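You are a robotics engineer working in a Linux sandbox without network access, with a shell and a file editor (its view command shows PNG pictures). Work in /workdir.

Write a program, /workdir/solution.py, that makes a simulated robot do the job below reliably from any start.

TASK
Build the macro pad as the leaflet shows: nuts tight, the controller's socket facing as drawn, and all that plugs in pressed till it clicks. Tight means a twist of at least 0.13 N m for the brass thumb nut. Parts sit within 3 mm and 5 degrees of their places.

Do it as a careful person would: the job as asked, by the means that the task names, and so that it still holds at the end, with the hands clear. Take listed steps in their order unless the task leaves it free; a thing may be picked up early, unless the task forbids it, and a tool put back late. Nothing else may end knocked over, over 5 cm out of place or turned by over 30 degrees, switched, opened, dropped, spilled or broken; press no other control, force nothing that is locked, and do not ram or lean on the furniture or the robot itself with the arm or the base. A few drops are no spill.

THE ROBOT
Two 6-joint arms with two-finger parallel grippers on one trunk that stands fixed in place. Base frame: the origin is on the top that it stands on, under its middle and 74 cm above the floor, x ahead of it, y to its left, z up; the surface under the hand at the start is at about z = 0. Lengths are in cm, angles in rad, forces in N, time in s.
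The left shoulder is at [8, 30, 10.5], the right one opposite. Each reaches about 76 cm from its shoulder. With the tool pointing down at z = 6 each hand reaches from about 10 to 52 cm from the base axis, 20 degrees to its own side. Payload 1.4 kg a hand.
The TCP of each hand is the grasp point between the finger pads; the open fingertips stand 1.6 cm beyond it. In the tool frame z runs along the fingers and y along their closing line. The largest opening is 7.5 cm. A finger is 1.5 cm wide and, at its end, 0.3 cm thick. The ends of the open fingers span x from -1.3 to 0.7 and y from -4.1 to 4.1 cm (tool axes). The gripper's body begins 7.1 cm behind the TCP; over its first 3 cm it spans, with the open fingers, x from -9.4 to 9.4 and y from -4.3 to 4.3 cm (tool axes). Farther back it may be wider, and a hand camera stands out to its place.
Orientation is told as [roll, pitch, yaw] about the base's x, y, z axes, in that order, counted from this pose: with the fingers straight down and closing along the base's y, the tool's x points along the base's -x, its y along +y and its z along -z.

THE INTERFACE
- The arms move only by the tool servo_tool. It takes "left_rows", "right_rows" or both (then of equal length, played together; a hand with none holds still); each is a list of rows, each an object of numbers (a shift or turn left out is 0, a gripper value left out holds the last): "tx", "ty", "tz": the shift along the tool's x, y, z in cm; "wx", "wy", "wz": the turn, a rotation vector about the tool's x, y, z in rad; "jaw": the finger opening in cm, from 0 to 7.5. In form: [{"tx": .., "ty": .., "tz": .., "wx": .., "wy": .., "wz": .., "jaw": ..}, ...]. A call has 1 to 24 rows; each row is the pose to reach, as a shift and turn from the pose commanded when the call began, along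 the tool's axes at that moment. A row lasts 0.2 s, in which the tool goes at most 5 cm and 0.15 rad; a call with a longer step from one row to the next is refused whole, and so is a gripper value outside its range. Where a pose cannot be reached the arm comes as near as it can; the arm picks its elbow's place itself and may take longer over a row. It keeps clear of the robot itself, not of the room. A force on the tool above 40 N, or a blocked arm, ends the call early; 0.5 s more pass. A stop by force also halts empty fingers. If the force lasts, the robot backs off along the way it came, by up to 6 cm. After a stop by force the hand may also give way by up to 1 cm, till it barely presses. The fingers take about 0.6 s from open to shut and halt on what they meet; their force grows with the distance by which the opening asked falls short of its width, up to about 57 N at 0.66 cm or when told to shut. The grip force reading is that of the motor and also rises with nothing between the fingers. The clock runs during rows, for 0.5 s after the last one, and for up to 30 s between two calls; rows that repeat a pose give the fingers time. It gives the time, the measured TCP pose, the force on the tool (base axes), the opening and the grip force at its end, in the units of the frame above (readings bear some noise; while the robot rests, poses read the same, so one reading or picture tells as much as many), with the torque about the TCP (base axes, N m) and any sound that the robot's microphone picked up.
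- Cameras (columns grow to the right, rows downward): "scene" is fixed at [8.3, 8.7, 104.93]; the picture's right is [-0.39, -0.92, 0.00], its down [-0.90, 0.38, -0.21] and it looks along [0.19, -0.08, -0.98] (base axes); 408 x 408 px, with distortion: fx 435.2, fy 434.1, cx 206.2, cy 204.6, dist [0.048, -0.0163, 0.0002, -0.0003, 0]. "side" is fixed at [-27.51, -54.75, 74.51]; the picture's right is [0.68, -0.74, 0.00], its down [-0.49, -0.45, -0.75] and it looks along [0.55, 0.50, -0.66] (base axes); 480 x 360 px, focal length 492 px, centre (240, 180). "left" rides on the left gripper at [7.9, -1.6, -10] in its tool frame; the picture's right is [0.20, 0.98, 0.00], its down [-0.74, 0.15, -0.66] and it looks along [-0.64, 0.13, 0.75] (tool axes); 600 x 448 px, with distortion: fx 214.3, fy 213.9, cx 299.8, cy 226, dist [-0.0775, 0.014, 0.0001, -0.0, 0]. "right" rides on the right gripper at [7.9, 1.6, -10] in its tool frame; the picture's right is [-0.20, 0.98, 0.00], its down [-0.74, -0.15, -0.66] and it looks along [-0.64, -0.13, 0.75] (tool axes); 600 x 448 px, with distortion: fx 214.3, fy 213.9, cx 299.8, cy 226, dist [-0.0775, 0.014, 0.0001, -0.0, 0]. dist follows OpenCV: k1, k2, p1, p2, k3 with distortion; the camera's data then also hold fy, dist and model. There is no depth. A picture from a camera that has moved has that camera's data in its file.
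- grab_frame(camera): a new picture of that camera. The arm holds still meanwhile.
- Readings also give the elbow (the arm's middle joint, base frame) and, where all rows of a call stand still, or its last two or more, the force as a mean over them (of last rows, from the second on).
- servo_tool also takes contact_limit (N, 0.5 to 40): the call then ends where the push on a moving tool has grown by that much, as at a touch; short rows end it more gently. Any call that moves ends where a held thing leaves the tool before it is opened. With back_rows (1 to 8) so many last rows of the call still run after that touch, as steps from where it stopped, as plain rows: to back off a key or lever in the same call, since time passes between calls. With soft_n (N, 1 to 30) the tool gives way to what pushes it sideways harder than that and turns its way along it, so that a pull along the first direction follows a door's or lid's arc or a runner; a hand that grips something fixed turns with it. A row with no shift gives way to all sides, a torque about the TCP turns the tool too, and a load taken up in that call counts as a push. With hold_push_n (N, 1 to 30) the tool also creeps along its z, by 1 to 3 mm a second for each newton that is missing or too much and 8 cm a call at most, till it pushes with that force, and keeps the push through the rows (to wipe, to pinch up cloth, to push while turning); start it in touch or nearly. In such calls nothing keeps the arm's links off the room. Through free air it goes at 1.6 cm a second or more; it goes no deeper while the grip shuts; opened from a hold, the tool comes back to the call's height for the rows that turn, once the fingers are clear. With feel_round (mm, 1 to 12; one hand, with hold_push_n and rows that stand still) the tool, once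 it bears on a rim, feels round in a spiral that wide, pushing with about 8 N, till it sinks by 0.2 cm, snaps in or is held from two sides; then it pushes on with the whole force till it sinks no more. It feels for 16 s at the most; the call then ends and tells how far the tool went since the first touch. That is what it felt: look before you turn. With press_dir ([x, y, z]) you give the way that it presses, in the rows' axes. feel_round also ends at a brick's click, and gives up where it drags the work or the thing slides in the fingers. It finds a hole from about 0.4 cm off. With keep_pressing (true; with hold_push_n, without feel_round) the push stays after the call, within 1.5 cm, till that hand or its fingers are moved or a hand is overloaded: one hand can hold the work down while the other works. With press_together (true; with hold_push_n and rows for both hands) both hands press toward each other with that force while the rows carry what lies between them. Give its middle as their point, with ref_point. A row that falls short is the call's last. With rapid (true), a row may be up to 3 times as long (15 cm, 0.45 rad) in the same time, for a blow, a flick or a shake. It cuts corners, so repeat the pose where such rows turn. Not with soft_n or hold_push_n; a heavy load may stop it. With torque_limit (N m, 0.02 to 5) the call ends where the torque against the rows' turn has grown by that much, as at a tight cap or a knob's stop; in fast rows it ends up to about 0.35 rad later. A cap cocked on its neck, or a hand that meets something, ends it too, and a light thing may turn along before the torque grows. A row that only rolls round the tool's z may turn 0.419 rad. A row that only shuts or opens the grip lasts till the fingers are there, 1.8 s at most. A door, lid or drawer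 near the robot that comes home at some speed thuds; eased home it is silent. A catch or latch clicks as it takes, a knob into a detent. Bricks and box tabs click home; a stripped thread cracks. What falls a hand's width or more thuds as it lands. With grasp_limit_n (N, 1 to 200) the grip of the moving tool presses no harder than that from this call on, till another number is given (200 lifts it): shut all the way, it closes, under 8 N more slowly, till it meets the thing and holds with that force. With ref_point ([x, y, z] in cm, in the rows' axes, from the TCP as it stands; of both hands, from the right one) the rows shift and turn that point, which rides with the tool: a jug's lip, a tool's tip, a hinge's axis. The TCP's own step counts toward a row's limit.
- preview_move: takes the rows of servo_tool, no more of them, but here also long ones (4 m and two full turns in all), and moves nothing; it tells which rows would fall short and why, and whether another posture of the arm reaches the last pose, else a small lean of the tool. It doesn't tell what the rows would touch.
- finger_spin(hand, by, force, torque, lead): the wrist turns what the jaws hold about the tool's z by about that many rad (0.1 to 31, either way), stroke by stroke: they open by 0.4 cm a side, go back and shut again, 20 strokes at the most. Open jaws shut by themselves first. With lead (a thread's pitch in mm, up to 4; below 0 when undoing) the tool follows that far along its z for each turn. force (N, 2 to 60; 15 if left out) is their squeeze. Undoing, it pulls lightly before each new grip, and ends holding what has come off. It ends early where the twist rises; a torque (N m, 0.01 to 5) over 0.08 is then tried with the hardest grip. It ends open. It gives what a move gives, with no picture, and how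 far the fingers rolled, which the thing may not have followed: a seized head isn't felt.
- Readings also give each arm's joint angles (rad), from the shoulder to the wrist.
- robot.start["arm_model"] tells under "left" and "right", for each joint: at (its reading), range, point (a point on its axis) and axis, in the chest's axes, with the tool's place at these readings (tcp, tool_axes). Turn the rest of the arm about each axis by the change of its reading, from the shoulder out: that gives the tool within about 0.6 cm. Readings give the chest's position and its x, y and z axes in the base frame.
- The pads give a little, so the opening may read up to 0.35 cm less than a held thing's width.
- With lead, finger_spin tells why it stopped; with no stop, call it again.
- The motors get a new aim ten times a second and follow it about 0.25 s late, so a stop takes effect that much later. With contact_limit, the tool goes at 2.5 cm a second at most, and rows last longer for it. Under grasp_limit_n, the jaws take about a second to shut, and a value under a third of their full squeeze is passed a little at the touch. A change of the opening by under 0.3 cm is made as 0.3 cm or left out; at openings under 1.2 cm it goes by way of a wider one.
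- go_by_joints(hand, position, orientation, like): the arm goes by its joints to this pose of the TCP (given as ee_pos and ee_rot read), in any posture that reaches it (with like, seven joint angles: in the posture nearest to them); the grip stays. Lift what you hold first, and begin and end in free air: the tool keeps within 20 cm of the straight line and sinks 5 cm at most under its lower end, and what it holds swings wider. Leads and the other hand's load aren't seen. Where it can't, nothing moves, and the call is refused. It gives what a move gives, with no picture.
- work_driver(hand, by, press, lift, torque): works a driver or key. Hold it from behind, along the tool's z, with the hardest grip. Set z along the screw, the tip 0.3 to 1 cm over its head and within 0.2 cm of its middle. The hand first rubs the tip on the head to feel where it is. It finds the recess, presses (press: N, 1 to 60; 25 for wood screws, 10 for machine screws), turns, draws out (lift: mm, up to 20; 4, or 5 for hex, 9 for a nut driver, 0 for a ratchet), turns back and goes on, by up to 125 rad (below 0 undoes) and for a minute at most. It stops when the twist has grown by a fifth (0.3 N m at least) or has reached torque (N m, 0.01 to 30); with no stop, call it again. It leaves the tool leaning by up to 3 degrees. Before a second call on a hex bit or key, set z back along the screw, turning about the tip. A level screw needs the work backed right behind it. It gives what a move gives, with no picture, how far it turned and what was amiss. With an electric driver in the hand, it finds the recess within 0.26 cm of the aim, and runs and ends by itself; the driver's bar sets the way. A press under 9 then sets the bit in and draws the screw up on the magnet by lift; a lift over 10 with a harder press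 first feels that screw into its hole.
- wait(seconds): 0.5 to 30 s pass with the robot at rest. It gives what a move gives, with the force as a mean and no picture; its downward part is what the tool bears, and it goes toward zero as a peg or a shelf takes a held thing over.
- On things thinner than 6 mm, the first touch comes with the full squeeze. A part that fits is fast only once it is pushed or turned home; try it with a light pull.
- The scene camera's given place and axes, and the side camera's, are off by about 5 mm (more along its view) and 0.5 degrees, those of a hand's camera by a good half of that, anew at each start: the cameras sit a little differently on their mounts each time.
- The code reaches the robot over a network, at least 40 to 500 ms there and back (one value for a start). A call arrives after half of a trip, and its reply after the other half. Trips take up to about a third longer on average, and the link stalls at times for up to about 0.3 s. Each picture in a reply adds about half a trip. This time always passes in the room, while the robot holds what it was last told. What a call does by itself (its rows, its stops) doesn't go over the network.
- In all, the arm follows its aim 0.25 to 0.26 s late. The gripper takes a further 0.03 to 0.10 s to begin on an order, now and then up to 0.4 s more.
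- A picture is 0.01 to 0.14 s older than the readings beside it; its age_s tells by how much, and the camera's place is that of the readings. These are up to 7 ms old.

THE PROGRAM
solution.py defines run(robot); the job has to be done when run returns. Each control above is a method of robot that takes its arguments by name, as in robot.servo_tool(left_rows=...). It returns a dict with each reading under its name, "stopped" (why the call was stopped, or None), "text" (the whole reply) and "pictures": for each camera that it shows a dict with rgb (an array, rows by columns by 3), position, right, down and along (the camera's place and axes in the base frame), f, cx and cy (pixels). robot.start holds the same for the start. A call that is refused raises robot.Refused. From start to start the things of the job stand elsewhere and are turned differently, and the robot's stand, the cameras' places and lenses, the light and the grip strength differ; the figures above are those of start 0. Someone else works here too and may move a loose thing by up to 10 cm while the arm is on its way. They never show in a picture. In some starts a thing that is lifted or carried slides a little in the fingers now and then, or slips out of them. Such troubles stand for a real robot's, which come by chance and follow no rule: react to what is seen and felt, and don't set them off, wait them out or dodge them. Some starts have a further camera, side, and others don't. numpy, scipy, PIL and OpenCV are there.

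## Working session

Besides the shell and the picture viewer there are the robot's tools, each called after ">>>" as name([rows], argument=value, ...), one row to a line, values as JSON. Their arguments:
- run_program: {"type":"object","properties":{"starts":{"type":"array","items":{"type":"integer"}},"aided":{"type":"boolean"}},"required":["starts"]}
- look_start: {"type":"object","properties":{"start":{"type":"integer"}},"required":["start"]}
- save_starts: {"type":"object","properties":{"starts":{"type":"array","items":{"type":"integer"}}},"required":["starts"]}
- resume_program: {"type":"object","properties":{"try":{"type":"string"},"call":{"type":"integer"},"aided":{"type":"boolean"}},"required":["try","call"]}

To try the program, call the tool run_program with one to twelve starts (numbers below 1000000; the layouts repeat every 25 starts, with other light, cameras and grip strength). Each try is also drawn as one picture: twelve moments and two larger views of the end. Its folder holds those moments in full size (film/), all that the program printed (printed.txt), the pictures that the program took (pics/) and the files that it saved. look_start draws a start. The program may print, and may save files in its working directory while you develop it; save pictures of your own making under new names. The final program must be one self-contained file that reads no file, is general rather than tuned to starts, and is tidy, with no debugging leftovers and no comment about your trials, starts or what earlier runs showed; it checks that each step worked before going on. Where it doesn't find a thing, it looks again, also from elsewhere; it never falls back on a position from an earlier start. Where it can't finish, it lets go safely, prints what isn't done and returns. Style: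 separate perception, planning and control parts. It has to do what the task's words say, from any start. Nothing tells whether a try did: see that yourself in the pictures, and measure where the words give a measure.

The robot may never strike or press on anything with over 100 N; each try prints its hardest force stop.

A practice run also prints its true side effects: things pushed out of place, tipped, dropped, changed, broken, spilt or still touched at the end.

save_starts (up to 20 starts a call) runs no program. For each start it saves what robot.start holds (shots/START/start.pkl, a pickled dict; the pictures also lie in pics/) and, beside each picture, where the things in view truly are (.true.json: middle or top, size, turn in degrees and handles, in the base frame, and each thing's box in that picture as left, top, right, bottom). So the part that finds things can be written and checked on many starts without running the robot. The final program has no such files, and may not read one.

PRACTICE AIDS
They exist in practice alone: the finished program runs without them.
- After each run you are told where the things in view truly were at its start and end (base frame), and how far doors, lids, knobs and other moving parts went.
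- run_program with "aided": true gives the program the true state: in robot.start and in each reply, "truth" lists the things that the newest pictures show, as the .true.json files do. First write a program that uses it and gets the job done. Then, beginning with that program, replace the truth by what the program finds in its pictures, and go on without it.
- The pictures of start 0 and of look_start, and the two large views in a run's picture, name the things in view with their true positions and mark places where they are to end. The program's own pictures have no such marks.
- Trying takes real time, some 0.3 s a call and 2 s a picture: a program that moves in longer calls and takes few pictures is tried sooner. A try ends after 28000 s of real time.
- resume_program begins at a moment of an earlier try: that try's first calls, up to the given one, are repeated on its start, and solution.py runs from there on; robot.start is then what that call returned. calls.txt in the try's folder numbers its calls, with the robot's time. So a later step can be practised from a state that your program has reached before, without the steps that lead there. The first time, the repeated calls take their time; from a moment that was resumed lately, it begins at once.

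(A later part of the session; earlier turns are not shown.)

>>> run_program(starts=[0,1,2,4,6,9,10,13,16,17,21,23], aided=true)

```text
start 0: the program ran to its end; ended at 1386 s after 888 calls; force stops 0; side effects: none; picture: runs/042_start0/film.png
truly, at the start (base frame, cm): macro pad base middle [16.6, -5.4, 1.6], turned 5.0 degrees; cork sheet middle [39.6, -8.0, 1.3], turned -90.0 degrees; green circuit board middle [28.8, -26.6, 2.4], turned -23.0 degrees; white spacer middle [39.1, -31.6, 1.3], turned -87.0 degrees; macro pad switch plate middle [24.5, 13.0, 1.4], turned -87.0 degrees; orange top frame middle [39.6, 15.5, 1.4], turned -90.0 degrees; brass thumb nut middle [46.7, -38.0, 0.7], turned -114.0 degrees; brass thumb nut middle [30.6, 11.4, 0.7], turned 44.0 degrees; blue controller board middle [28.1, -15.5, 0.6], turned -151.0 degrees; small display middle [7.1, 9.0, 0.5], turned 38.0 degrees; red key switch middle [46.5, -28.1, 0.8], turned 164.0 degrees; yellow key switch middle [21.0, -17.4, 0.8], turned 162.0 degrees; green key switch middle [31.6, 3.0, 0.8], turned -57.0 degrees; blue key switch middle [33.3, -10.3, 0.8], turned -74.0 degrees; red keycap middle [17.5, 5.0, 0.6], turned 142.0 degrees; yellow keycap middle [33.3, -2.3, 0.6], turned 136.0 degrees
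truly, at the end (base frame, cm): macro pad base middle [21.0, -7.8, 1.6], turned -11.0 degrees; cork sheet middle [21.0, -7.7, 1.0], turned 169.0 degrees; green circuit board middle [21.0, -7.8, 2.1], turned -11.0 degrees; white spacer middle [21.0, -7.8, 1.4], turned 169.0 degrees; macro pad switch plate middle [21.0, -7.8, 1.6], turned -11.0 degrees; orange top frame middle [21.0, -7.8, 1.9], turned -11.0 degrees; brass thumb nut middle [12.4, -6.1, 2.7], turned -19.0 degrees; brass thumb nut middle [29.6, -9.5, 2.7], turned -37.0 degrees; blue controller board middle [15.3, -6.6, 1.8], turned -10.0 degrees; small display middle [15.3, -6.7, 2.6], turned -8.0 degrees; red key switch middle [17.8, -7.1, 2.0], turned -101.0 degrees; yellow key switch middle [19.6, -7.5, 2.0], turned 169.0 degrees; green key switch middle [21.5, -7.9, 2.0], turned -102.0 degrees; blue key switch middle [23.4, -8.3, 2.0], turned -100.0 degrees; red keycap middle [17.8, -7.1, 3.0], turned 169.0 degrees; yellow keycap middle [19.6, -7.5, 3.0], turned 79.0 degrees

start 1: the program ran to its end; ended at 1386 s after 701 calls; force stops 0; side effects: none; picture: runs/042_start1/film.png
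truly, at the start (base frame, cm): macro pad base middle [24.2, -38.0, 1.6], turned -90.0 degrees; cork sheet middle [39.6, -38.0, 1.3], turned -90.0 degrees; green circuit board middle [9.4, -57.4, 1.7], turned -27.0 degrees; white spacer middle [39.1, -61.6, 1.3], turned -88.0 degrees; macro pad switch plate middle [22.8, -13.6, 1.4], turned -89.0 degrees; orange top frame middle [39.6, -14.5, 1.4], turned -90.0 degrees; brass thumb nut middle [30.1, -34.1, 0.7], turned -126.0 degrees; brass thumb nut middle [31.0, -17.6, 0.7], turned 25.0 degrees; blue controller board middle [5.6, -52.1, 0.6], turned 99.0 degrees; small display middle [30.5, -63.3, 0.5], turned -53.0 degrees; red key switch middle [28.7, -21.8, 0.8], turned -55.0 degrees; yellow key switch middle [33.4, -42.1, 0.8], turned 131.0 degrees; green key switch middle [17.6, -40.5, 0.8], turned -159.0 degrees; blue key switch middle [24.0, -61.4, 0.8], turned 139.0 degrees; red keycap middle [15.6, -10.4, 0.6], turned -38.0 degrees; yellow keycap middle [31.6, -28.7, 0.6], turned 50.0 degrees
truly, at the end (base frame, cm): macro pad base middle [23.9, -38.0, 1.6], turned -90.0 degrees; cork sheet middle [23.9, -37.9, 1.0], turned -90.0 degrees; green circuit board middle [23.9, -37.9, 2.1], turned 90.0 degrees; white spacer middle [23.9, -38.0, 1.3], turned -90.0 degrees; macro pad switch plate middle [23.9, -38.0, 1.6], turned 90.0 degrees; orange top frame middle [23.9, -38.0, 1.9], turned -90.0 degrees; brass thumb nut middle [24.0, -46.8, 2.7], turned 3.0 degrees; brass thumb nut middle [23.9, -29.2, 2.7], turned 155.0 degrees; blue controller board middle [23.9, -43.7, 1.8], turned 90.0 degrees; small display middle [23.9, -43.7, 2.6], turned -89.0 degrees; red key switch middle [23.9, -41.3, 2.0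], turned -91.0 degrees; yellow key switch middle [23.9, -39.4, 2.0], turned -91.0 degrees; green key switch middle [23.9, -37.5, 2.0], turned -90.0 degrees; blue key switch middle [23.9, -35.6, 2.0], turned -180.0 degrees; red keycap middle [23.9, -41.3, 3.0], turned -90.0 degrees; yellow keycap middle [23.9, -39.4, 3.0], turned 180.0 degrees

start 2: the program ran to its end; ended at 1348 s after 859 calls; force stops 0; side effects: pad cap blue is still touched; picture: runs/042_start2/film.png
truly, at the start (base frame, cm): macro pad base middle [17.9, -14.3, 1.6], turned 34.0 degrees; cork sheet middle [39.6, -18.0, 1.3], turned -90.0 degrees; green circuit board middle [28.2, -40.3, 2.2], turned 83.0 degrees; white spacer middle [39.6, -41.5, 1.3], turned -90.0 degrees; macro pad switch plate middle [24.4, 5.4, 1.4], turned -96.0 degrees; orange top frame middle [39.6, 5.5, 1.4], turned -90.0 degrees; brass thumb nut middle [33.0, -18.9, 0.7], turned 175.0 degrees; brass thumb nut middle [31.6, -1.3, 0.7], turned 152.0 degrees; blue controller board middle [47.4, -27.4, 0.6], turned 164.0 degrees; small display middle [47.4, -17.1, 0.5], turned -174.0 degrees; red key switch middle [47.2, -39.0, 0.8], turned 153.0 degrees; yellow key switch middle [34.4, -39.8, 0.8], turned -174.0 degrees; green key switch middle [2.7, -10.1, 0.8], turned -123.0 degrees; blue key switch middle [18.0, -48.1, 0.8], turned 85.0 degrees; red keycap middle [31.0, 8.0, 0.6], turned 57.0 degrees; yellow keycap middle [32.6, -10.2, 0.6], turned 76.0 degrees
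truly, at the end (base frame, cm): macro pad base middle [18.9, -11.2, 1.6], turned 5.0 degrees; cork sheet middle [18.9, -11.2, 1.0], turned -175.0 degrees; green circuit board middle [18.9, -11.2, 2.1], turned 4.0 degrees; white spacer middle [18.9, -11.2, 1.4], turned -175.0 degrees; macro pad switch plate middle [18.9, -11.3, 1.6], turned 5.0 degrees; orange top frame middle [18.8, -11.3, 1.9], turned -175.0 degrees; brass thumb nut middle [10.1, -11.9, 2.7], turned -66.0 degrees; brass thumb nut middle [27.7, -10.5, 2.7], turned -68.0 degrees; blue controller board middle [13.1, -11.6, 1.8], turned 5.0 degrees; small display middle [13.2, -11.7, 2.6], turned -174.0 degrees; red key switch middle [15.7, -11.5, 2.0], turned 96.0 degrees; yellow key switch middle [17.6, -11.4, 2.0], turned -85.0 degrees; blue key switch middle [21.4, -11.1, 2.0], turned 95.0 degrees; red keycap middle [15.7, -11.5, 3.0], turned 95.0 degrees; yellow keycap middle [17.6, -11.4, 3.0], turned 5.0 degrees; green keycap middle [19.5, -11.2, 3.0], turned -173.0 degrees

start 4: the program ran to its end; ended at 1311 s after 856 calls; force stops 0; side effects: none; picture: runs/042_start4/film.png
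truly, at the start (base frame, cm): macro pad base middle [24.2, -38.0, 1.6], turned -90.0 degrees; cork sheet middle [38.3, -38.7, 1.3], turned -87.0 degrees; green circuit board middle [26.6, -66.8, 2.3], turned -19.0 degrees; white spacer middle [39.6, -61.5, 1.3], turned -90.0 degrees; macro pad switch plate middle [23.9, -14.7, 1.4], turned -87.0 degrees; orange top frame middle [37.2, -15.1, 1.4], turned -80.0 degrees; brass thumb nut middle [31.6, -41.9, 0.7], turned -157.0 degrees; brass thumb nut middle [44.9, -15.4, 0.7], turned -163.0 degrees; blue controller board middle [33.2, -54.4, 0.6], turned -173.0 degrees; small display middle [45.6, -55.7, 0.5], turned 35.0 degrees; red key switch middle [17.0, -40.1, 0.8], turned -153.0 degrees; yellow key switch middle [12.0, -56.3, 0.8], turned 144.0 degrees; green key switch middle [13.6, -48.8, 0.8], turned -49.0 degrees; blue key switch middle [31.0, -30.1, 0.8], turned 64.0 degrees; red keycap middle [10.5, -20.4, 0.6], turned 30.0 degrees; green keycap middle [15.9, -5.5, 0.6], turned -137.0 degrees
truly, at the end (base frame, cm): macro pad base middle [9.5, -52.2, 1.6], turned -37.0 degrees; cork sheet middle [9.6, -52.2, 1.0], turned 143.0 degrees; green circuit board middle [9.6, -52.2, 2.1], turned -37.0 degrees; white spacer middle [9.5, -52.2, 1.4], turned -36.0 degrees; macro pad switch plate middle [9.6, -52.2, 1.6], turned -36.0 degrees; orange top frame middle [9.6, -52.2, 1.9], turned 144.0 degrees; brass thumb nut middle [2.4, -46.9, 2.7], turned -126.0 degrees; brass thumb nut middle [16.6, -57.4, 2.7], turned 105.0 degrees; blue controller board middle [4.9, -48.7, 1.8], turned -37.0 degrees; small display middle [3.8, -58.8, 0.5], turned 171.0 degrees; red key switch middle [6.9, -50.3, 2.0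], turned 142.0 degrees; yellow key switch middle [8.5, -51.4, 2.0], turned 53.0 degrees; green key switch middle [10.0, -52.5, 2.0], turned -127.0 degrees; blue key switch middle [11.5, -53.7, 2.0], turned -37.0 degrees; red keycap middle [10.5, -20.4, 0.6], turned 30.0 degrees; yellow keycap middle [23.1, -23.2, 0.6], turned 65.0 degrees
gave up plug in the display
gave up plug in the red keycap

start 6: the program ran to its end; ended at 1370 s after 840 calls; force stops 0; side effects: none; picture: runs/042_start6/film.png
truly, at the start (base frame, cm): macro pad base middle [24.7, -17.6, 1.6], turned -93.0 degrees; cork sheet middle [39.6, -18.0, 1.3], turned -90.0 degrees; green circuit board middle [37.1, -34.0, 2.5], turned 61.0 degrees; white spacer middle [39.6, -41.5, 1.3], turned -90.0 degrees; macro pad switch plate middle [24.2, 5.5, 1.4], turned -90.0 degrees; orange top frame middle [39.6, 5.5, 1.4], turned -90.0 degrees; brass thumb nut middle [45.9, -50.6, 0.7], turned -139.0 degrees; brass thumb nut middle [33.4, -12.2, 0.7], turned -180.0 degrees; blue controller board middle [5.6, 13.1, 0.6], turned -7.0 degrees; small display middle [16.8, -43.3, 0.5], turned 117.0 degrees; red key switch middle [13.9, -14.3, 0.8], turned -61.0 degrees; yellow key switch middle [50.1, -45.9, 0.8], turned 56.0 degrees; green key switch middle [44.8, -30.8, 0.8], turned -23.0 degrees; blue key switch middle [28.6, -47.7, 0.8], turned -36.0 degrees; red keycap middle [8.7, -3.4, 0.6], turned 95.0 degrees; yellow keycap middle [16.0, -10.6, 0.6], turned 178.0 degrees
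truly, at the end (base frame, cm): macro pad base middle [24.7, -17.6, 1.6], turned -92.0 degrees; cork sheet middle [24.7, -17.6, 1.0], turned -92.0 degrees; green circuit board middle [24.7, -17.6, 2.1], turned -92.0 degrees; white spacer middle [24.7, -17.6, 1.4], turned 88.0 degrees; macro pad switch plate middle [24.7, -17.6, 1.6], turned -92.0 degrees; orange top frame middle [24.6, -17.6, 1.9], turned -92.0 degrees; brass thumb nut middle [25.0, -8.8, 2.7], turned -94.0 degrees; brass thumb nut middle [24.4, -26.4, 2.7], turned -44.0 degrees; blue controller board middle [25.0, -11.8, 1.8], turned -91.0 degrees; small display middle [24.9, -11.8, 2.6], turned -92.0 degrees; red key switch middle [24.8, -14.3, 2.0], turned -2.0 degrees; green key switch middle [24.7, -18.1, 2.0], turned 178.0 degrees; blue key switch middle [24.6, -20.0, 2.0], turned -92.0 degrees; red keycap middle [24.8, -14.3, 3.0], turned 178.0 degrees; yellow keycap middle [24.8, -16.2, 3.0], turned -93.0 degrees; green keycap middle [26.1, -18.8, 2.7], turned -92.0 degrees

start 9: the program ran to its end; ended at 1472 s after 918 calls; force stops 0; side effects: none; picture: runs/042_start9/film.png
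truly, at the start (base frame, cm): macro pad base middle [24.2, -18.0, 1.6], turned -90.0 degrees; cork sheet middle [39.8, -17.6, 1.3], turned -91.0 degrees; green circuit board middle [37.4, -19.9, 2.5], turned 109.0 degrees; white spacer middle [39.6, -41.5, 1.3], turned -90.0 degrees; macro pad switch plate middle [24.2, 5.5, 1.4], turned -90.0 degrees; orange top frame middle [38.2, 5.0, 1.4], turned -86.0 degrees; brass thumb nut middle [21.2, -43.6, 0.7], turned 13.0 degrees; brass thumb nut middle [30.1, 3.8, 0.7], turned -62.0 degrees; blue controller board middle [31.8, -28.3, 0.6], turned -65.0 degrees; small display middle [38.4, 5.9, 0.5], turned -51.0 degrees; red key switch middle [12.0, -25.6, 0.8], turned 17.0 degrees; yellow key switch middle [44.8, -39.3, 0.8], turned -175.0 degrees; green key switch middle [30.1, -5.8, 0.8], turned -156.0 degrees; blue key switch middle [13.7, -36.4, 0.8], turned 95.0 degrees; red keycap middle [13.8, -8.4, 0.6], turned -76.0 degrees; yellow keycap middle [13.0, 3.0, 0.6], turned 78.0 degrees
truly, at the end (base frame, cm): macro pad base middle [24.3, -18.0, 1.6], turned -90.0 degrees; cork sheet middle [24.2, -18.1, 1.0], turned -90.0 degrees; green circuit board middle [24.3, -18.0, 2.1], turned -90.0 degrees; white spacer middle [24.3, -18.0, 1.4], turned -90.0 degrees; macro pad switch plate middle [24.3, -18.1, 1.6], turned -90.0 degrees; orange top frame middle [24.3, -18.1, 1.9], turned -90.0 degrees; brass thumb nut middle [24.3, -9.2, 2.7], turned -136.0 degrees; brass thumb nut middle [24.2, -26.8, 2.7], turned 41.0 degrees; blue controller board middle [24.3, -12.2, 1.8], turned -90.0 degrees; small display middle [24.3, -12.2, 2.6], turned 90.0 degrees; red key switch middle [12.0, -25.6, 0.8], turned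 17.0 degrees; yellow key switch middle [24.3, -16.7, 2.0], turned 0.0 degrees; green key switch middle [24.3, -18.6, 2.0], turned -90.0 degrees; blue key switch middle [13.7, -36.4, 0.8], turned 95.0 degrees; red keycap middle [24.6, -14.5, 2.3], turned 0.0 degrees; yellow keycap middle [13.0, 3.0, 0.6], turned 78.0 degrees
gave up plug in the red switch
gave up plug in the blue switch

start 10: the program ran to its end; ended at 1241 s after 746 calls; force stops 0; side effects: none; picture: runs/042_start10/film.png
truly, at the start (base frame, cm): macro pad base middle [24.6, -29.7, 1.6], turned -88.0 degrees; cork sheet middle [39.6, -28.0, 1.3], turned -90.0 degrees; green circuit board middle [15.7, -50.1, 2.0], turned 38.0 degrees; white spacer middle [39.6, -51.5, 1.3], turned -90.0 degrees; macro pad switch plate middle [22.6, -7.4, 1.4], turned -90.0 degrees; orange top frame middle [41.7, -4.9, 1.4], turned -106.0 degrees; brass thumb nut middle [47.2, -50.2, 0.7], turned 61.0 degrees; brass thumb nut middle [3.6, -9.4, 0.7], turned -62.0 degrees; small display middle [32.3, -54.8, 0.5], turned 84.0 degrees; red key switch middle [18.2, -22.0, 0.8], turned -158.0 degrees; yellow key switch middle [32.5, -32.1, 0.8], turned 124.0 degrees; green key switch middle [30.2, -41.1, 0.8], turned 73.0 degrees; blue key switch middle [14.7, -29.3, 0.8], turned -179.0 degrees; red keycap middle [33.9, -36.7, 0.6], turned -78.0 degrees; yellow keycap middle [30.9, -27.5, 0.6], turned -95.0 degrees; green keycap middle [28.8, -16.6, 0.6], turned 100.0 degrees
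truly, at the end (base frame, cm): macro pad base middle [14.9, -7.1, 1.6], turned -88.0 degrees; cork sheet middle [14.9, -7.1, 1.0], turned -88.0 degrees; green circuit board middle [14.9, -7.1, 2.1], turned -88.0 degrees; white spacer middle [14.8, -7.1, 1.3], turned 92.0 degrees; macro pad switch plate middle [14.9, -7.1, 1.6], turned -88.0 degrees; orange top frame middle [14.9, -7.1, 1.9], turned -88.0 degrees; brass thumb nut middle [14.6, 1.7, 2.7], turned 98.0 degrees; brass thumb nut middle [15.2, -15.9, 2.7], turned 47.0 degrees; blue controller board middle [14.7, -1.3, 1.8], turned -88.0 degrees; small display middle [14.7, -1.3, 2.6], turned -90.0 degrees; red key switch middle [14.8, -3.8, 2.0], turned -178.0 degrees; yellow key switch middle [14.9, -5.7, 2.0], turned -88.0 degrees; green key switch middle [14.9, -7.6, 2.0], turned -177.0 degrees; blue key switch middle [15.0, -9.5, 2.0], turned -88.0 degrees; red keycap middle [14.8, -3.8, 3.0], turned 2.0 degrees; yellow keycap middle [14.9, -5.7, 3.0], turned 2.0 degrees
done

start 13: the program ran to its end; ended at 1566 s after 808 calls; force stops 0; side effects: none; picture: runs/042_start13/film.png
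truly, at the start (base frame, cm): macro pad base middle [9.5, -15.4, 1.6], turned 12.0 degrees; cork sheet middle [39.6, -18.0, 1.7], turned -90.0 degrees; green circuit board middle [33.4, -31.0, 1.8], turned 72.0 degrees; white spacer middle [39.6, -41.5, 1.3], turned -90.0 degrees; macro pad switch plate middle [25.5, 5.4, 1.4], turned -96.0 degrees; orange top frame middle [39.6, 5.5, 1.4], turned -90.0 degrees; brass thumb nut middle [23.3, -16.5, 0.7], turned -17.0 degrees; brass thumb nut middle [50.9, 15.3, 0.7], turned 42.0 degrees; blue controller board middle [8.7, 1.7, 0.6], turned -150.0 degrees; small display middle [18.7, -44.4, 0.5], turned 124.0 degrees; red key switch middle [24.4, -10.3, 0.8], turned 97.0 degrees; yellow key switch middle [28.3, -14.7, 0.8], turned 61.0 degrees; green key switch middle [23.5, -21.1, 0.8], turned 94.0 degrees; blue key switch middle [20.3, -48.4, 0.8], turned -95.0 degrees; red keycap middle [38.8, 6.2, 0.6], turned 96.0 degrees; yellow keycap middle [15.1, -0.8, 0.6], turned 76.0 degrees
truly, at the end (base frame, cm): macro pad base middle [18.2, -23.1, 1.6], turned -63.0 degrees; cork sheet middle [18.2, -23.0, 1.0], turned 117.0 degrees; green circuit board middle [18.2, -23.0, 2.1], turned -63.0 degrees; white spacer middle [18.2, -23.1, 1.4], turned 117.0 degrees; macro pad switch plate middle [18.2, -23.1, 1.6], turned -62.0 degrees; orange top frame middle [18.2, -23.1, 1.9], turned 118.0 degrees; brass thumb nut middle [22.2, -30.9, 2.7], turned 102.0 degrees; brass thumb nut middle [14.2, -15.2, 2.7], turned -23.0 degrees; blue controller board middle [8.7, 1.7, 0.6], turned -150.0 degrees; small display middle [18.7, -44.4, 0.5], turned 124.0 degrees; red key switch middle [24.4, -10.3, 0.8], turned 97.0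 degrees; yellow key switch middle [28.3, -14.7, 0.8], turned 61.0 degrees; green key switch middle [23.5, -21.1, 0.8], turned 94.0 degrees; blue key switch middle [20.3, -48.4, 0.8], turned -95.0 degrees; red keycap middle [38.8, 6.2, 0.6], turned 96.0 degrees; yellow keycap middle [15.1, -0.8, 0.6], turned 76.0 degrees

start 16: the program ran to its end; ended at 1184 s after 808 calls; force stops 0; side effects: none; picture: runs/042_start16/film.png
truly, at the start (base frame, cm): macro pad base middle [25.3, -46.3, 1.6], turned -77.0 degrees; cork sheet middle [39.9, -43.4, 1.3], turned -88.0 degrees; green circuit board middle [27.9, -65.9, 2.2], turned 32.0 degrees; white spacer middle [39.6, -66.5, 1.3], turned -90.0 degrees; macro pad switch plate middle [23.5, -18.8, 1.4], turned -93.0 degrees; orange top frame middle [39.5, -19.0, 1.4], turned -90.0 degrees; brass thumb nut middle [46.6, -74.4, 0.7], turned -123.0 degrees; brass thumb nut middle [13.4, -32.0, 0.7], turned -125.0 degrees; blue controller board middle [32.8, -23.4, 0.6], turned 52.0 degrees; small display middle [50.1, -69.1, 0.5], turned -96.0 degrees; red key switch middle [14.1, -63.7, 0.8], turned 30.0 degrees; yellow key switch middle [13.9, -76.9, 0.8], turned 58.0 degrees; green key switch middle [33.6, -28.6, 0.8], turned 74.0 degrees; blue key switch middle [19.7, -32.8, 0.8], turned 59.0 degrees; red keycap middle [47.3, -31.7, 0.6], turned 42.0 degrees; yellow keycap middle [43.9, -21.0, 0.6], turned -5.0 degrees
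truly, at the end (base frame, cm): macro pad base middle [27.0, -46.9, 1.6], turned -123.0 degrees; cork sheet middle [27.0, -47.0, 1.0], turned -123.0 degrees; green circuit board middle [27.0, -47.0, 2.1], turned 58.0 degrees; white spacer middle [27.0, -46.9, 1.4], turned -122.0 degrees; macro pad switch plate middle [27.0, -46.9, 1.6], turned 58.0 degrees; orange top frame middle [27.0, -46.9, 1.9], turned -122.0 degrees; brass thumb nut middle [22.3, -54.3, 2.7], turned 27.0 degrees; brass thumb nut middle [31.7, -39.5, 2.7], turned 14.0 degrees; blue controller board middle [23.8, -51.8, 1.8], turned 58.0 degrees; small display middle [23.9, -51.9, 2.6], turned -121.0 degrees; red key switch middle [25.2, -49.7, 2.0], turned 57.0 degrees; yellow key switch middle [26.3, -48.1, 2.0], turned -122.0 degrees; green key switch middle [27.3, -46.5, 2.0], turned 148.0 degrees; blue key switch middle [28.3, -44.8, 2.0], turned 58.0 degrees; red keycap middle [25.2, -49.7, 3.0], turned 147.0 degrees; yellow keycap middle [26.3, -48.1, 3.0], turned 58.0 degrees
done

start 17: the program ran to its end; ended at 1289 s after 778 calls; force stops 0; side effects: none; picture: runs/042_start17/film.png
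truly, at the start (base frame, cm): macro pad base middle [26.7, -38.2, 1.6], turned -98.0 degrees; cork sheet middle [41.7, -38.6, 1.3], turned -88.0 degrees; green circuit board middle [40.3, -58.8, 2.6], turned -100.0 degrees; white spacer middle [42.4, -62.1, 0.8], turned -88.0 degrees; macro pad switch plate middle [24.2, -14.5, 1.4], turned -90.0 degrees; orange top frame middle [39.6, -14.5, 1.4], turned -90.0 degrees; brass thumb nut middle [35.7, -64.7, 0.7], turned -18.0 degrees; brass thumb nut middle [34.0, -6.7, 0.7], turned 168.0 degrees; blue controller board middle [50.6, -7.8, 0.6], turned -105.0 degrees; small display middle [17.2, -60.6, 0.5], turned 106.0 degrees; red key switch middle [34.7, -35.2, 0.8], turned -96.0 degrees; yellow key switch middle [19.2, -32.0, 0.8], turned 175.0 degrees; green key switch middle [9.3, -70.6, 0.8], turned 130.0 degrees; blue key switch middle [7.9, -45.5, 0.8], turned -63.0 degrees; red keycap middle [31.9, -18.2, 0.6], turned 152.0 degrees; yellow keycap middle [17.7, -19.9, 0.6], turned -179.0 degrees
truly, at the end (base frame, cm): macro pad base middle [26.8, -38.2, 1.6], turned -100.0 degrees; cork sheet middle [26.7, -38.2, 1.0], turned -100.0 degrees; green circuit board middle [26.7, -38.2, 2.1], turned 80.0 degrees; white spacer middle [26.7, -38.2, 1.3], turned -100.0 degrees; macro pad switch plate middle [26.8, -38.2, 1.6], turned 80.0 degrees; orange top frame middle [26.8, -38.2, 1.9], turned -100.0 degrees; brass thumb nut middle [28.2, -29.5, 2.7], turned -38.0 degrees; brass thumb nut middle [25.3, -46.9, 2.7], turned 111.0 degrees; blue controller board middle [25.7, -43.9, 1.8], turned 80.0 degrees; small display middle [25.8, -43.9, 2.6], turned -100.0 degrees; red key switch middle [26.2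, -41.4, 2.0], turned -98.0 degrees; yellow key switch middle [26.6, -39.5, 2.0], turned 170.0 degrees; green key switch middle [9.3, -70.6, 0.8], turned 130.0 degrees; blue key switch middle [7.9, -45.5, 0.8], turned -63.0 degrees; red keycap middle [31.9, -18.2, 0.6], turned 152.0 degrees; yellow keycap middle [17.7, -19.9, 0.6], turned -179.0 degrees
gave up plug in the controller

start 21: the program ran to its end; ended at 1410 s after 860 calls; force stops 0; side effects: none; picture: runs/042_start21/film.png
truly, at the start (base frame, cm): macro pad base middle [25.5, -19.4, 1.6], turned -87.0 degrees; cork sheet middle [39.6, -18.0, 1.3], turned -90.0 degrees; green circuit board middle [21.1, -43.8, 1.9], turned 165.0 degrees; white spacer middle [39.6, -41.5, 1.3], turned -90.0 degrees; macro pad switch plate middle [25.4, 4.6, 1.4], turned -89.0 degrees; orange top frame middle [39.6, 5.5, 1.4], turned -90.0 degrees; brass thumb nut middle [34.1, -23.3, 0.7], turned -158.0 degrees; brass thumb nut middle [33.1, 3.8, 0.7], turned -16.0 degrees; blue controller board middle [32.6, -13.4, 0.6], turned -61.0 degrees; small display middle [14.9, 2.3, 0.5], turned -166.0 degrees; red key switch middle [15.5, -35.1, 0.8], turned 61.0 degrees; yellow key switch middle [15.3, -26.3, 0.8], turned -47.0 degrees; green key switch middle [21.2, -39.0, 0.8], turned -122.0 degrees; blue key switch middle [28.2, -34.7, 0.8], turned 118.0 degrees; red keycap middle [11.0, -17.0, 0.6], turned -77.0 degrees; yellow keycap middle [53.8, 9.7, 0.6], turned -60.0 degrees
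truly, at the end (base frame, cm): macro pad base middle [25.6, -19.4, 1.6], turned -87.0 degrees; cork sheet middle [25.6, -19.4, 1.0], turned -87.0 degrees; green circuit board middle [25.6, -19.4, 2.1], turned -86.0 degrees; white spacer middle [25.6, -19.4, 1.4], turned -86.0 degrees; macro pad switch plate middle [25.6, -19.4, 1.6], turned -87.0 degrees; orange top frame middle [25.6, -19.4, 1.9], turned -87.0 degrees; brass thumb nut middle [26.1, -28.2, 2.7], turned -117.0 degrees; brass thumb nut middle [25.1, -10.6, 2.7], turned 147.0 degrees; blue controller board middle [25.3, -13.6, 1.8], turned -86.0 degrees; small display middle [25.2, -13.6, 2.6], turned -87.0 degrees; red key switch middle [25.4, -16.2, 2.0], turned -86.0 degrees; yellow key switch middle [15.3, -24.7, 0.8], turned 144.0 degrees; green key switch middle [25.7, -20.0, 2.0], turned 94.0 degrees; blue key switch middle [25.8, -21.9, 2.0], turned 2.0 degrees; red keycap middle [25.4, -16.2, 3.0], turned 4.0 degrees; yellow keycap middle [25.8, -18.0, 2.3], turned -86.0 degrees
gave up plug in the yellow switch

start 23: the program ran to its end; ended at 632 s after 335 calls; force stops 0; side effects: pad plate is still touched; picture: runs/042_start23/film.png
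truly, at the start (base frame, cm): macro pad base middle [12.3, -16.9, 1.6], turned 178.0 degrees; cork sheet middle [40.0, -17.3, 1.3], turned -90.0 degrees; green circuit board middle [34.9, -45.2, 2.0], turned -92.0 degrees; white spacer middle [39.6, -41.5, 1.3], turned -90.0 degrees; macro pad switch plate middle [25.8, 4.6, 1.4], turned -98.0 degrees; orange top frame middle [39.6, 5.5, 1.4], turned -90.0 degrees; brass thumb nut middle [46.7, -41.6, 0.7], turned -172.0 degrees; brass thumb nut middle [30.3, -12.4, 0.7], turned 128.0 degrees; blue controller board middle [30.6, -24.5, 0.6], turned 168.0 degrees; small display middle [40.0, 8.5, 0.5], turned 1.0 degrees; red key switch middle [46.1, -45.3, 0.8], turned 163.0 degrees; yellow key switch middle [23.7, -31.8, 0.8], turned 170.0 degrees; green key switch middle [20.7, -43.3, 0.8], turned -180.0 degrees; blue key switch middle [24.4, -42.9, 0.8], turned -132.0 degrees; red keycap middle [33.5, 4.3, 0.6], turned 103.0 degrees; yellow keycap middle [45.0, -1.2, 0.6], turned -43.0 degrees
truly, at the end (base frame, cm): macro pad base middle [12.4, -16.6, 1.6], turned 176.0 degrees; cork sheet middle [12.3, -16.7, 1.0], turned 176.0 degrees; green circuit board middle [12.4, -16.6, 2.1], turned 176.0 degrees; white spacer middle [12.4, -16.6, 1.3], turned 176.0 degrees; macro pad switch plate middle [12.4, -18.2, 2.4], turned 170.0 degrees; orange top frame middle [39.6, 5.5, 1.4], turned -90.0 degrees; brass thumb nut middle [46.7, -41.6, 0.7], turned -172.0 degrees; brass thumb nut middle [30.3, -12.4, 0.7], turned 128.0 degrees; blue controller board middle [30.6, -24.5, 0.6], turned 168.0 degrees; small display middle [40.0, 8.5, 0.5], turned 1.0 degrees; red key switch middle [46.1, -45.3, 0.8],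 turned 163.0 degrees; yellow key switch middle [23.7, -31.8, 0.8], turned 170.0 degrees; green key switch middle [20.7, -43.3, 0.8], turned -180.0 degrees; blue key switch middle [24.4, -42.9, 0.8], turned -132.0 degrees; red keycap middle [33.5, 4.3, 0.6], turned 103.0 degrees; yellow keycap middle [45.0, -1.2, 0.6], turned -43.0 degrees
gave up lay the switch plate
```

```bash
cd /workdir; for d in runs/042*; do echo "## $d"; grep -E "TROUBLE|EXCEPTION|GAVE|DONE|ENOUGH|end real|leant" $d/log.txt | sed -e "s/'_run_module_as_main', //; s/'_run_code', //; s/'<module>', //; s/'attempt', //" | cut -c1-170 | head -24; done
```

```text
## runs/042_start0
1001.9 c613 TROUBLE the fingers have missed the red switch ['plug', 'insert', 'fetch', 'take', 'close_on']
1103.9 c688 TROUBLE the fingers have missed the green switch ['plug', 'insert', 'fetch', 'take', 'close_on']
1386.2 c888 ENOUGH
1386.2 c888 end real 2381 s
## runs/042_start1
1378.2 c700 TROUBLE there is no clear way ['insert', 'fetch', 'put_aside', 'take', 'travel']
1385.3 c701 ENOUGH
1385.3 c701 end real 2462 s
## runs/042_start10
1236.3 c745 DONE
1241.1 c746 end real 2269 s
## runs/042_start13
 229.5 c126 TROUBLE the circuit board has slipped ['lower', 'fetch', 'take', 'follow', 'play']
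1065.5 c582 TROUBLE the controller could not be taken ['plug', 'insert', 'fetch']
1190.1 c636 TROUBLE the controller could not be taken ['plug', 'insert', 'fetch']
1310.7 c693 TROUBLE the controller could not be taken ['plug', 'insert', 'fetch']
1511.6 c783 TROUBLE the controller could not be taken ['plug', 'insert', 'fetch']
1565.5 c808 ENOUGH
1565.5 c808 end real 2431 s
## runs/042_start16
1180.4 c807 DONE
1184.3 c808 end real 2275 s
## runs/042_start17
 806.0 c511 TROUBLE stopped in row 3 (right hand): the held thing left the tool; the commanded pose is now the measured one ['insert', 'press_home', 'let_go', 'follow', '
 887.1 c550 TROUBLE the controller is not to be seen ['plug', 'insert', 'fetch', 'uncover', 'locate']
 969.2 c590 TROUBLE the controller is not to be seen ['plug', 'insert', 'fetch', 'uncover', 'locate']
1052.3 c629 TROUBLE the controller is not to be seen ['plug', 'insert', 'fetch', 'uncover', 'locate']
1138.5 c668 TROUBLE the controller is not to be seen ['plug', 'insert', 'fetch', 'uncover', 'locate']
1138.5 c668 GAVE UP
1288.5 c778 ENOUGH
1288.5 c778 end real 2462 s
## runs/042_start2
 798.9 c470 TROUBLE something beside the display is in the fingers' way ['plug', 'insert', 'fetch', 'take', 'close_on']
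 815.9 c486 TROUBLE the fingers have missed the display ['insert', 'fetch', 'put_aside', 'take', 'close_on']
1055.0 c650 TROUBLE the fingers have missed the green switch ['plug', 'insert', 'fetch', 'take', 'close_on']
1347.7 c859 ENOUGH
1347.7 c859 end real 2389 s
## runs/042_start21
 906.5 c527 TROUBLE the controller does not go into its seat ['plug', 'insert']
1098.1 c663 TROUBLE the yellow switch has slipped ['fetch', 'put_aside', 'take', 'follow', 'play']
1100.7 c666 TROUBLE there is no way to move the yellow switch ['plug', 'insert', 'fetch', 'uncover', 'put_aside']
1100.7 c666 TROUBLE there is no way to move the yellow switch ['plug', 'insert', 'fetch', 'uncover', 'put_aside']
1100.7 c666 TROUBLE there is no way to move the yellow switch ['plug', 'insert', 'fetch', 'uncover', 'put_aside']
1100.7 c666 TROUBLE there is no way to move the yellow switch ['plug', 'insert', 'fetch', 'uncover', 'put_aside']
1100.7 c666 GAVE UP
1266.6 c773 TROUBLE the fingers have missed the yellow keycap ['plug', 'insert', 'fetch', 'take', 'close_on']
1379.5 c848 TROUBLE the fingers have missed the yellow keycap ['plug', 'insert', 'press_home', 'close_on']
1409.7 c860 ENOUGH
1409.7 c860 end real 2377 s
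## runs/042_start23
 239.9 c146 TROUBLE the switch plate has slipped ['thread', 'look_past', 'travel', 'follow', 'play']
 344.8 c200 TROUBLE the switch plate has slipped ['thread', 'look_past', 'travel', 'follow', 'play']
 449.6 c252 TROUBLE the switch plate is not to be seen ['lay', 'lower', 'fetch', 'uncover', 'locate']
 535.7 c294 TROUBLE the switch plate is not to be seen ['lay', 'locate']
 624.8 c334 TROUBLE the switch plate is not to be seen ['lay', 'locate']
 624.8 c334 GAVE UP
 632.3 c335 end real 2122 s
## runs/042_start4
 427.0 c281 TROUBLE the arm did not get there ['tighten', 'settle', 'follow']
 428.4 c282 TROUBLE stopped in row 4 (right hand): the held thing left the tool; the commanded pose is now the measured one ['tighten', 'reach_nut', 'travel', 'follow', '
 429.8 c284 TROUBLE the pad is not where it was ['tighten', 'reach_nut', 'see_pad']
 973.8 c632 TROUBLE the display does not go into its seat ['plug', 'insert']
 982.8 c639 TROUBLE there is no way to move the display ['plug', 'insert', 'fetch', 'put_aside']
 982.8 c639 TROUBLE there is no way to move the display ['plug', 'insert', 'fetch', 'put_aside']
 982.8 c639 TROUBLE there is no way to move the display ['plug', 'insert', 'fetch', 'put_aside']
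 982.8 c639 TROUBLE there is no way to move the display ['plug', 'insert', 'fetch', 'put_aside']
 982.8 c639 GAVE UP
1170.9 c775 TROUBLE the red keycap could not be taken ['plug', 'insert', 'fetch']
1198.1 c794 TROUBLE the red keycap could not be taken ['plug', 'insert', 'fetch']
1230.2 c814 TROUBLE the red keycap could not be taken ['plug', 'insert', 'fetch']
1277.4 c836 TROUBLE the red keycap could not be taken ['plug', 'insert', 'fetch']
1310.2 c856 TROUBLE the red keycap could not be taken ['plug', 'insert', 'fetch']
1310.2 c856 GAVE UP
1310.2 c856 ENOUGH
1310.2 c856 end real 2377 s
## runs/042_start6
 152.0 c89 TROUBLE the circuit board has slipped ['thread', 'look_past', 'travel', 'follow', 'play']
1126.1 c686 TROUBLE there is no clear way ['insert', 'fetch', 'put_aside', 'take', 'travel']
1287.8 c804 TROUBLE something beside the green keycap is in the fingers' way ['plug', 'insert', 'press_home', 'close_on']
1370.1 c840 ENOUGH
1370.1 c840 end real 2428 s
## runs/042_start9
 368.7 c231 TROUBLE the fingers have missed the nut ['start_nut', 'insert', 'fetch', 'take', 'close_on']
 864.9 c537 TROUBLE the red switch could not be taken ['plug', 'insert', 'fetch']
 877.6 c555 TROUBLE the red switch could not be taken ['plug', 'insert', 'fetch']
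 890.9 c573 TROUBLE the red switch could not be taken ['plug', 'insert', 'fetch']
 903.2 c591 TROUBLE the red switch could not be taken ['plug', 'insert', 'fetch']
 915.7 c609 TROUBLE the red switch could not be taken ['plug', 'insert', 'fetch']
 915.7 c609 GAVE UP
1018.7 c683 TROUBLE the blue switch could not be taken ['plug', 'insert', 'fetch']
1061.5 c703 TROUBLE something beside the blue switch is in the fingers' way ['insert', 'fetch', 'put_aside', 'take', 'close_on']
1110.9 c724 TROUBLE something beside the blue switch is in the fingers' way ['insert', 'fetch', 'put_aside', 'take', 'close_on']
1128.0 c735 TROUBLE something beside the blue switch is in the fingers' way ['insert', 'fetch', 'put_aside', 'take', 'close_on']
1146.4 c746 TROUBLE something beside the blue switch is in the fingers' way ['insert', 'fetch', 'put_aside', 'take', 'close_on']
1146.4 c746 GAVE UP
1202.4 c791 TROUBLE the fingers have missed the red keycap ['plug', 'insert', 'press_home', 'close_on']
1471.3 c918 ENOUGH
1471.3 c918 end real 2433 s
```

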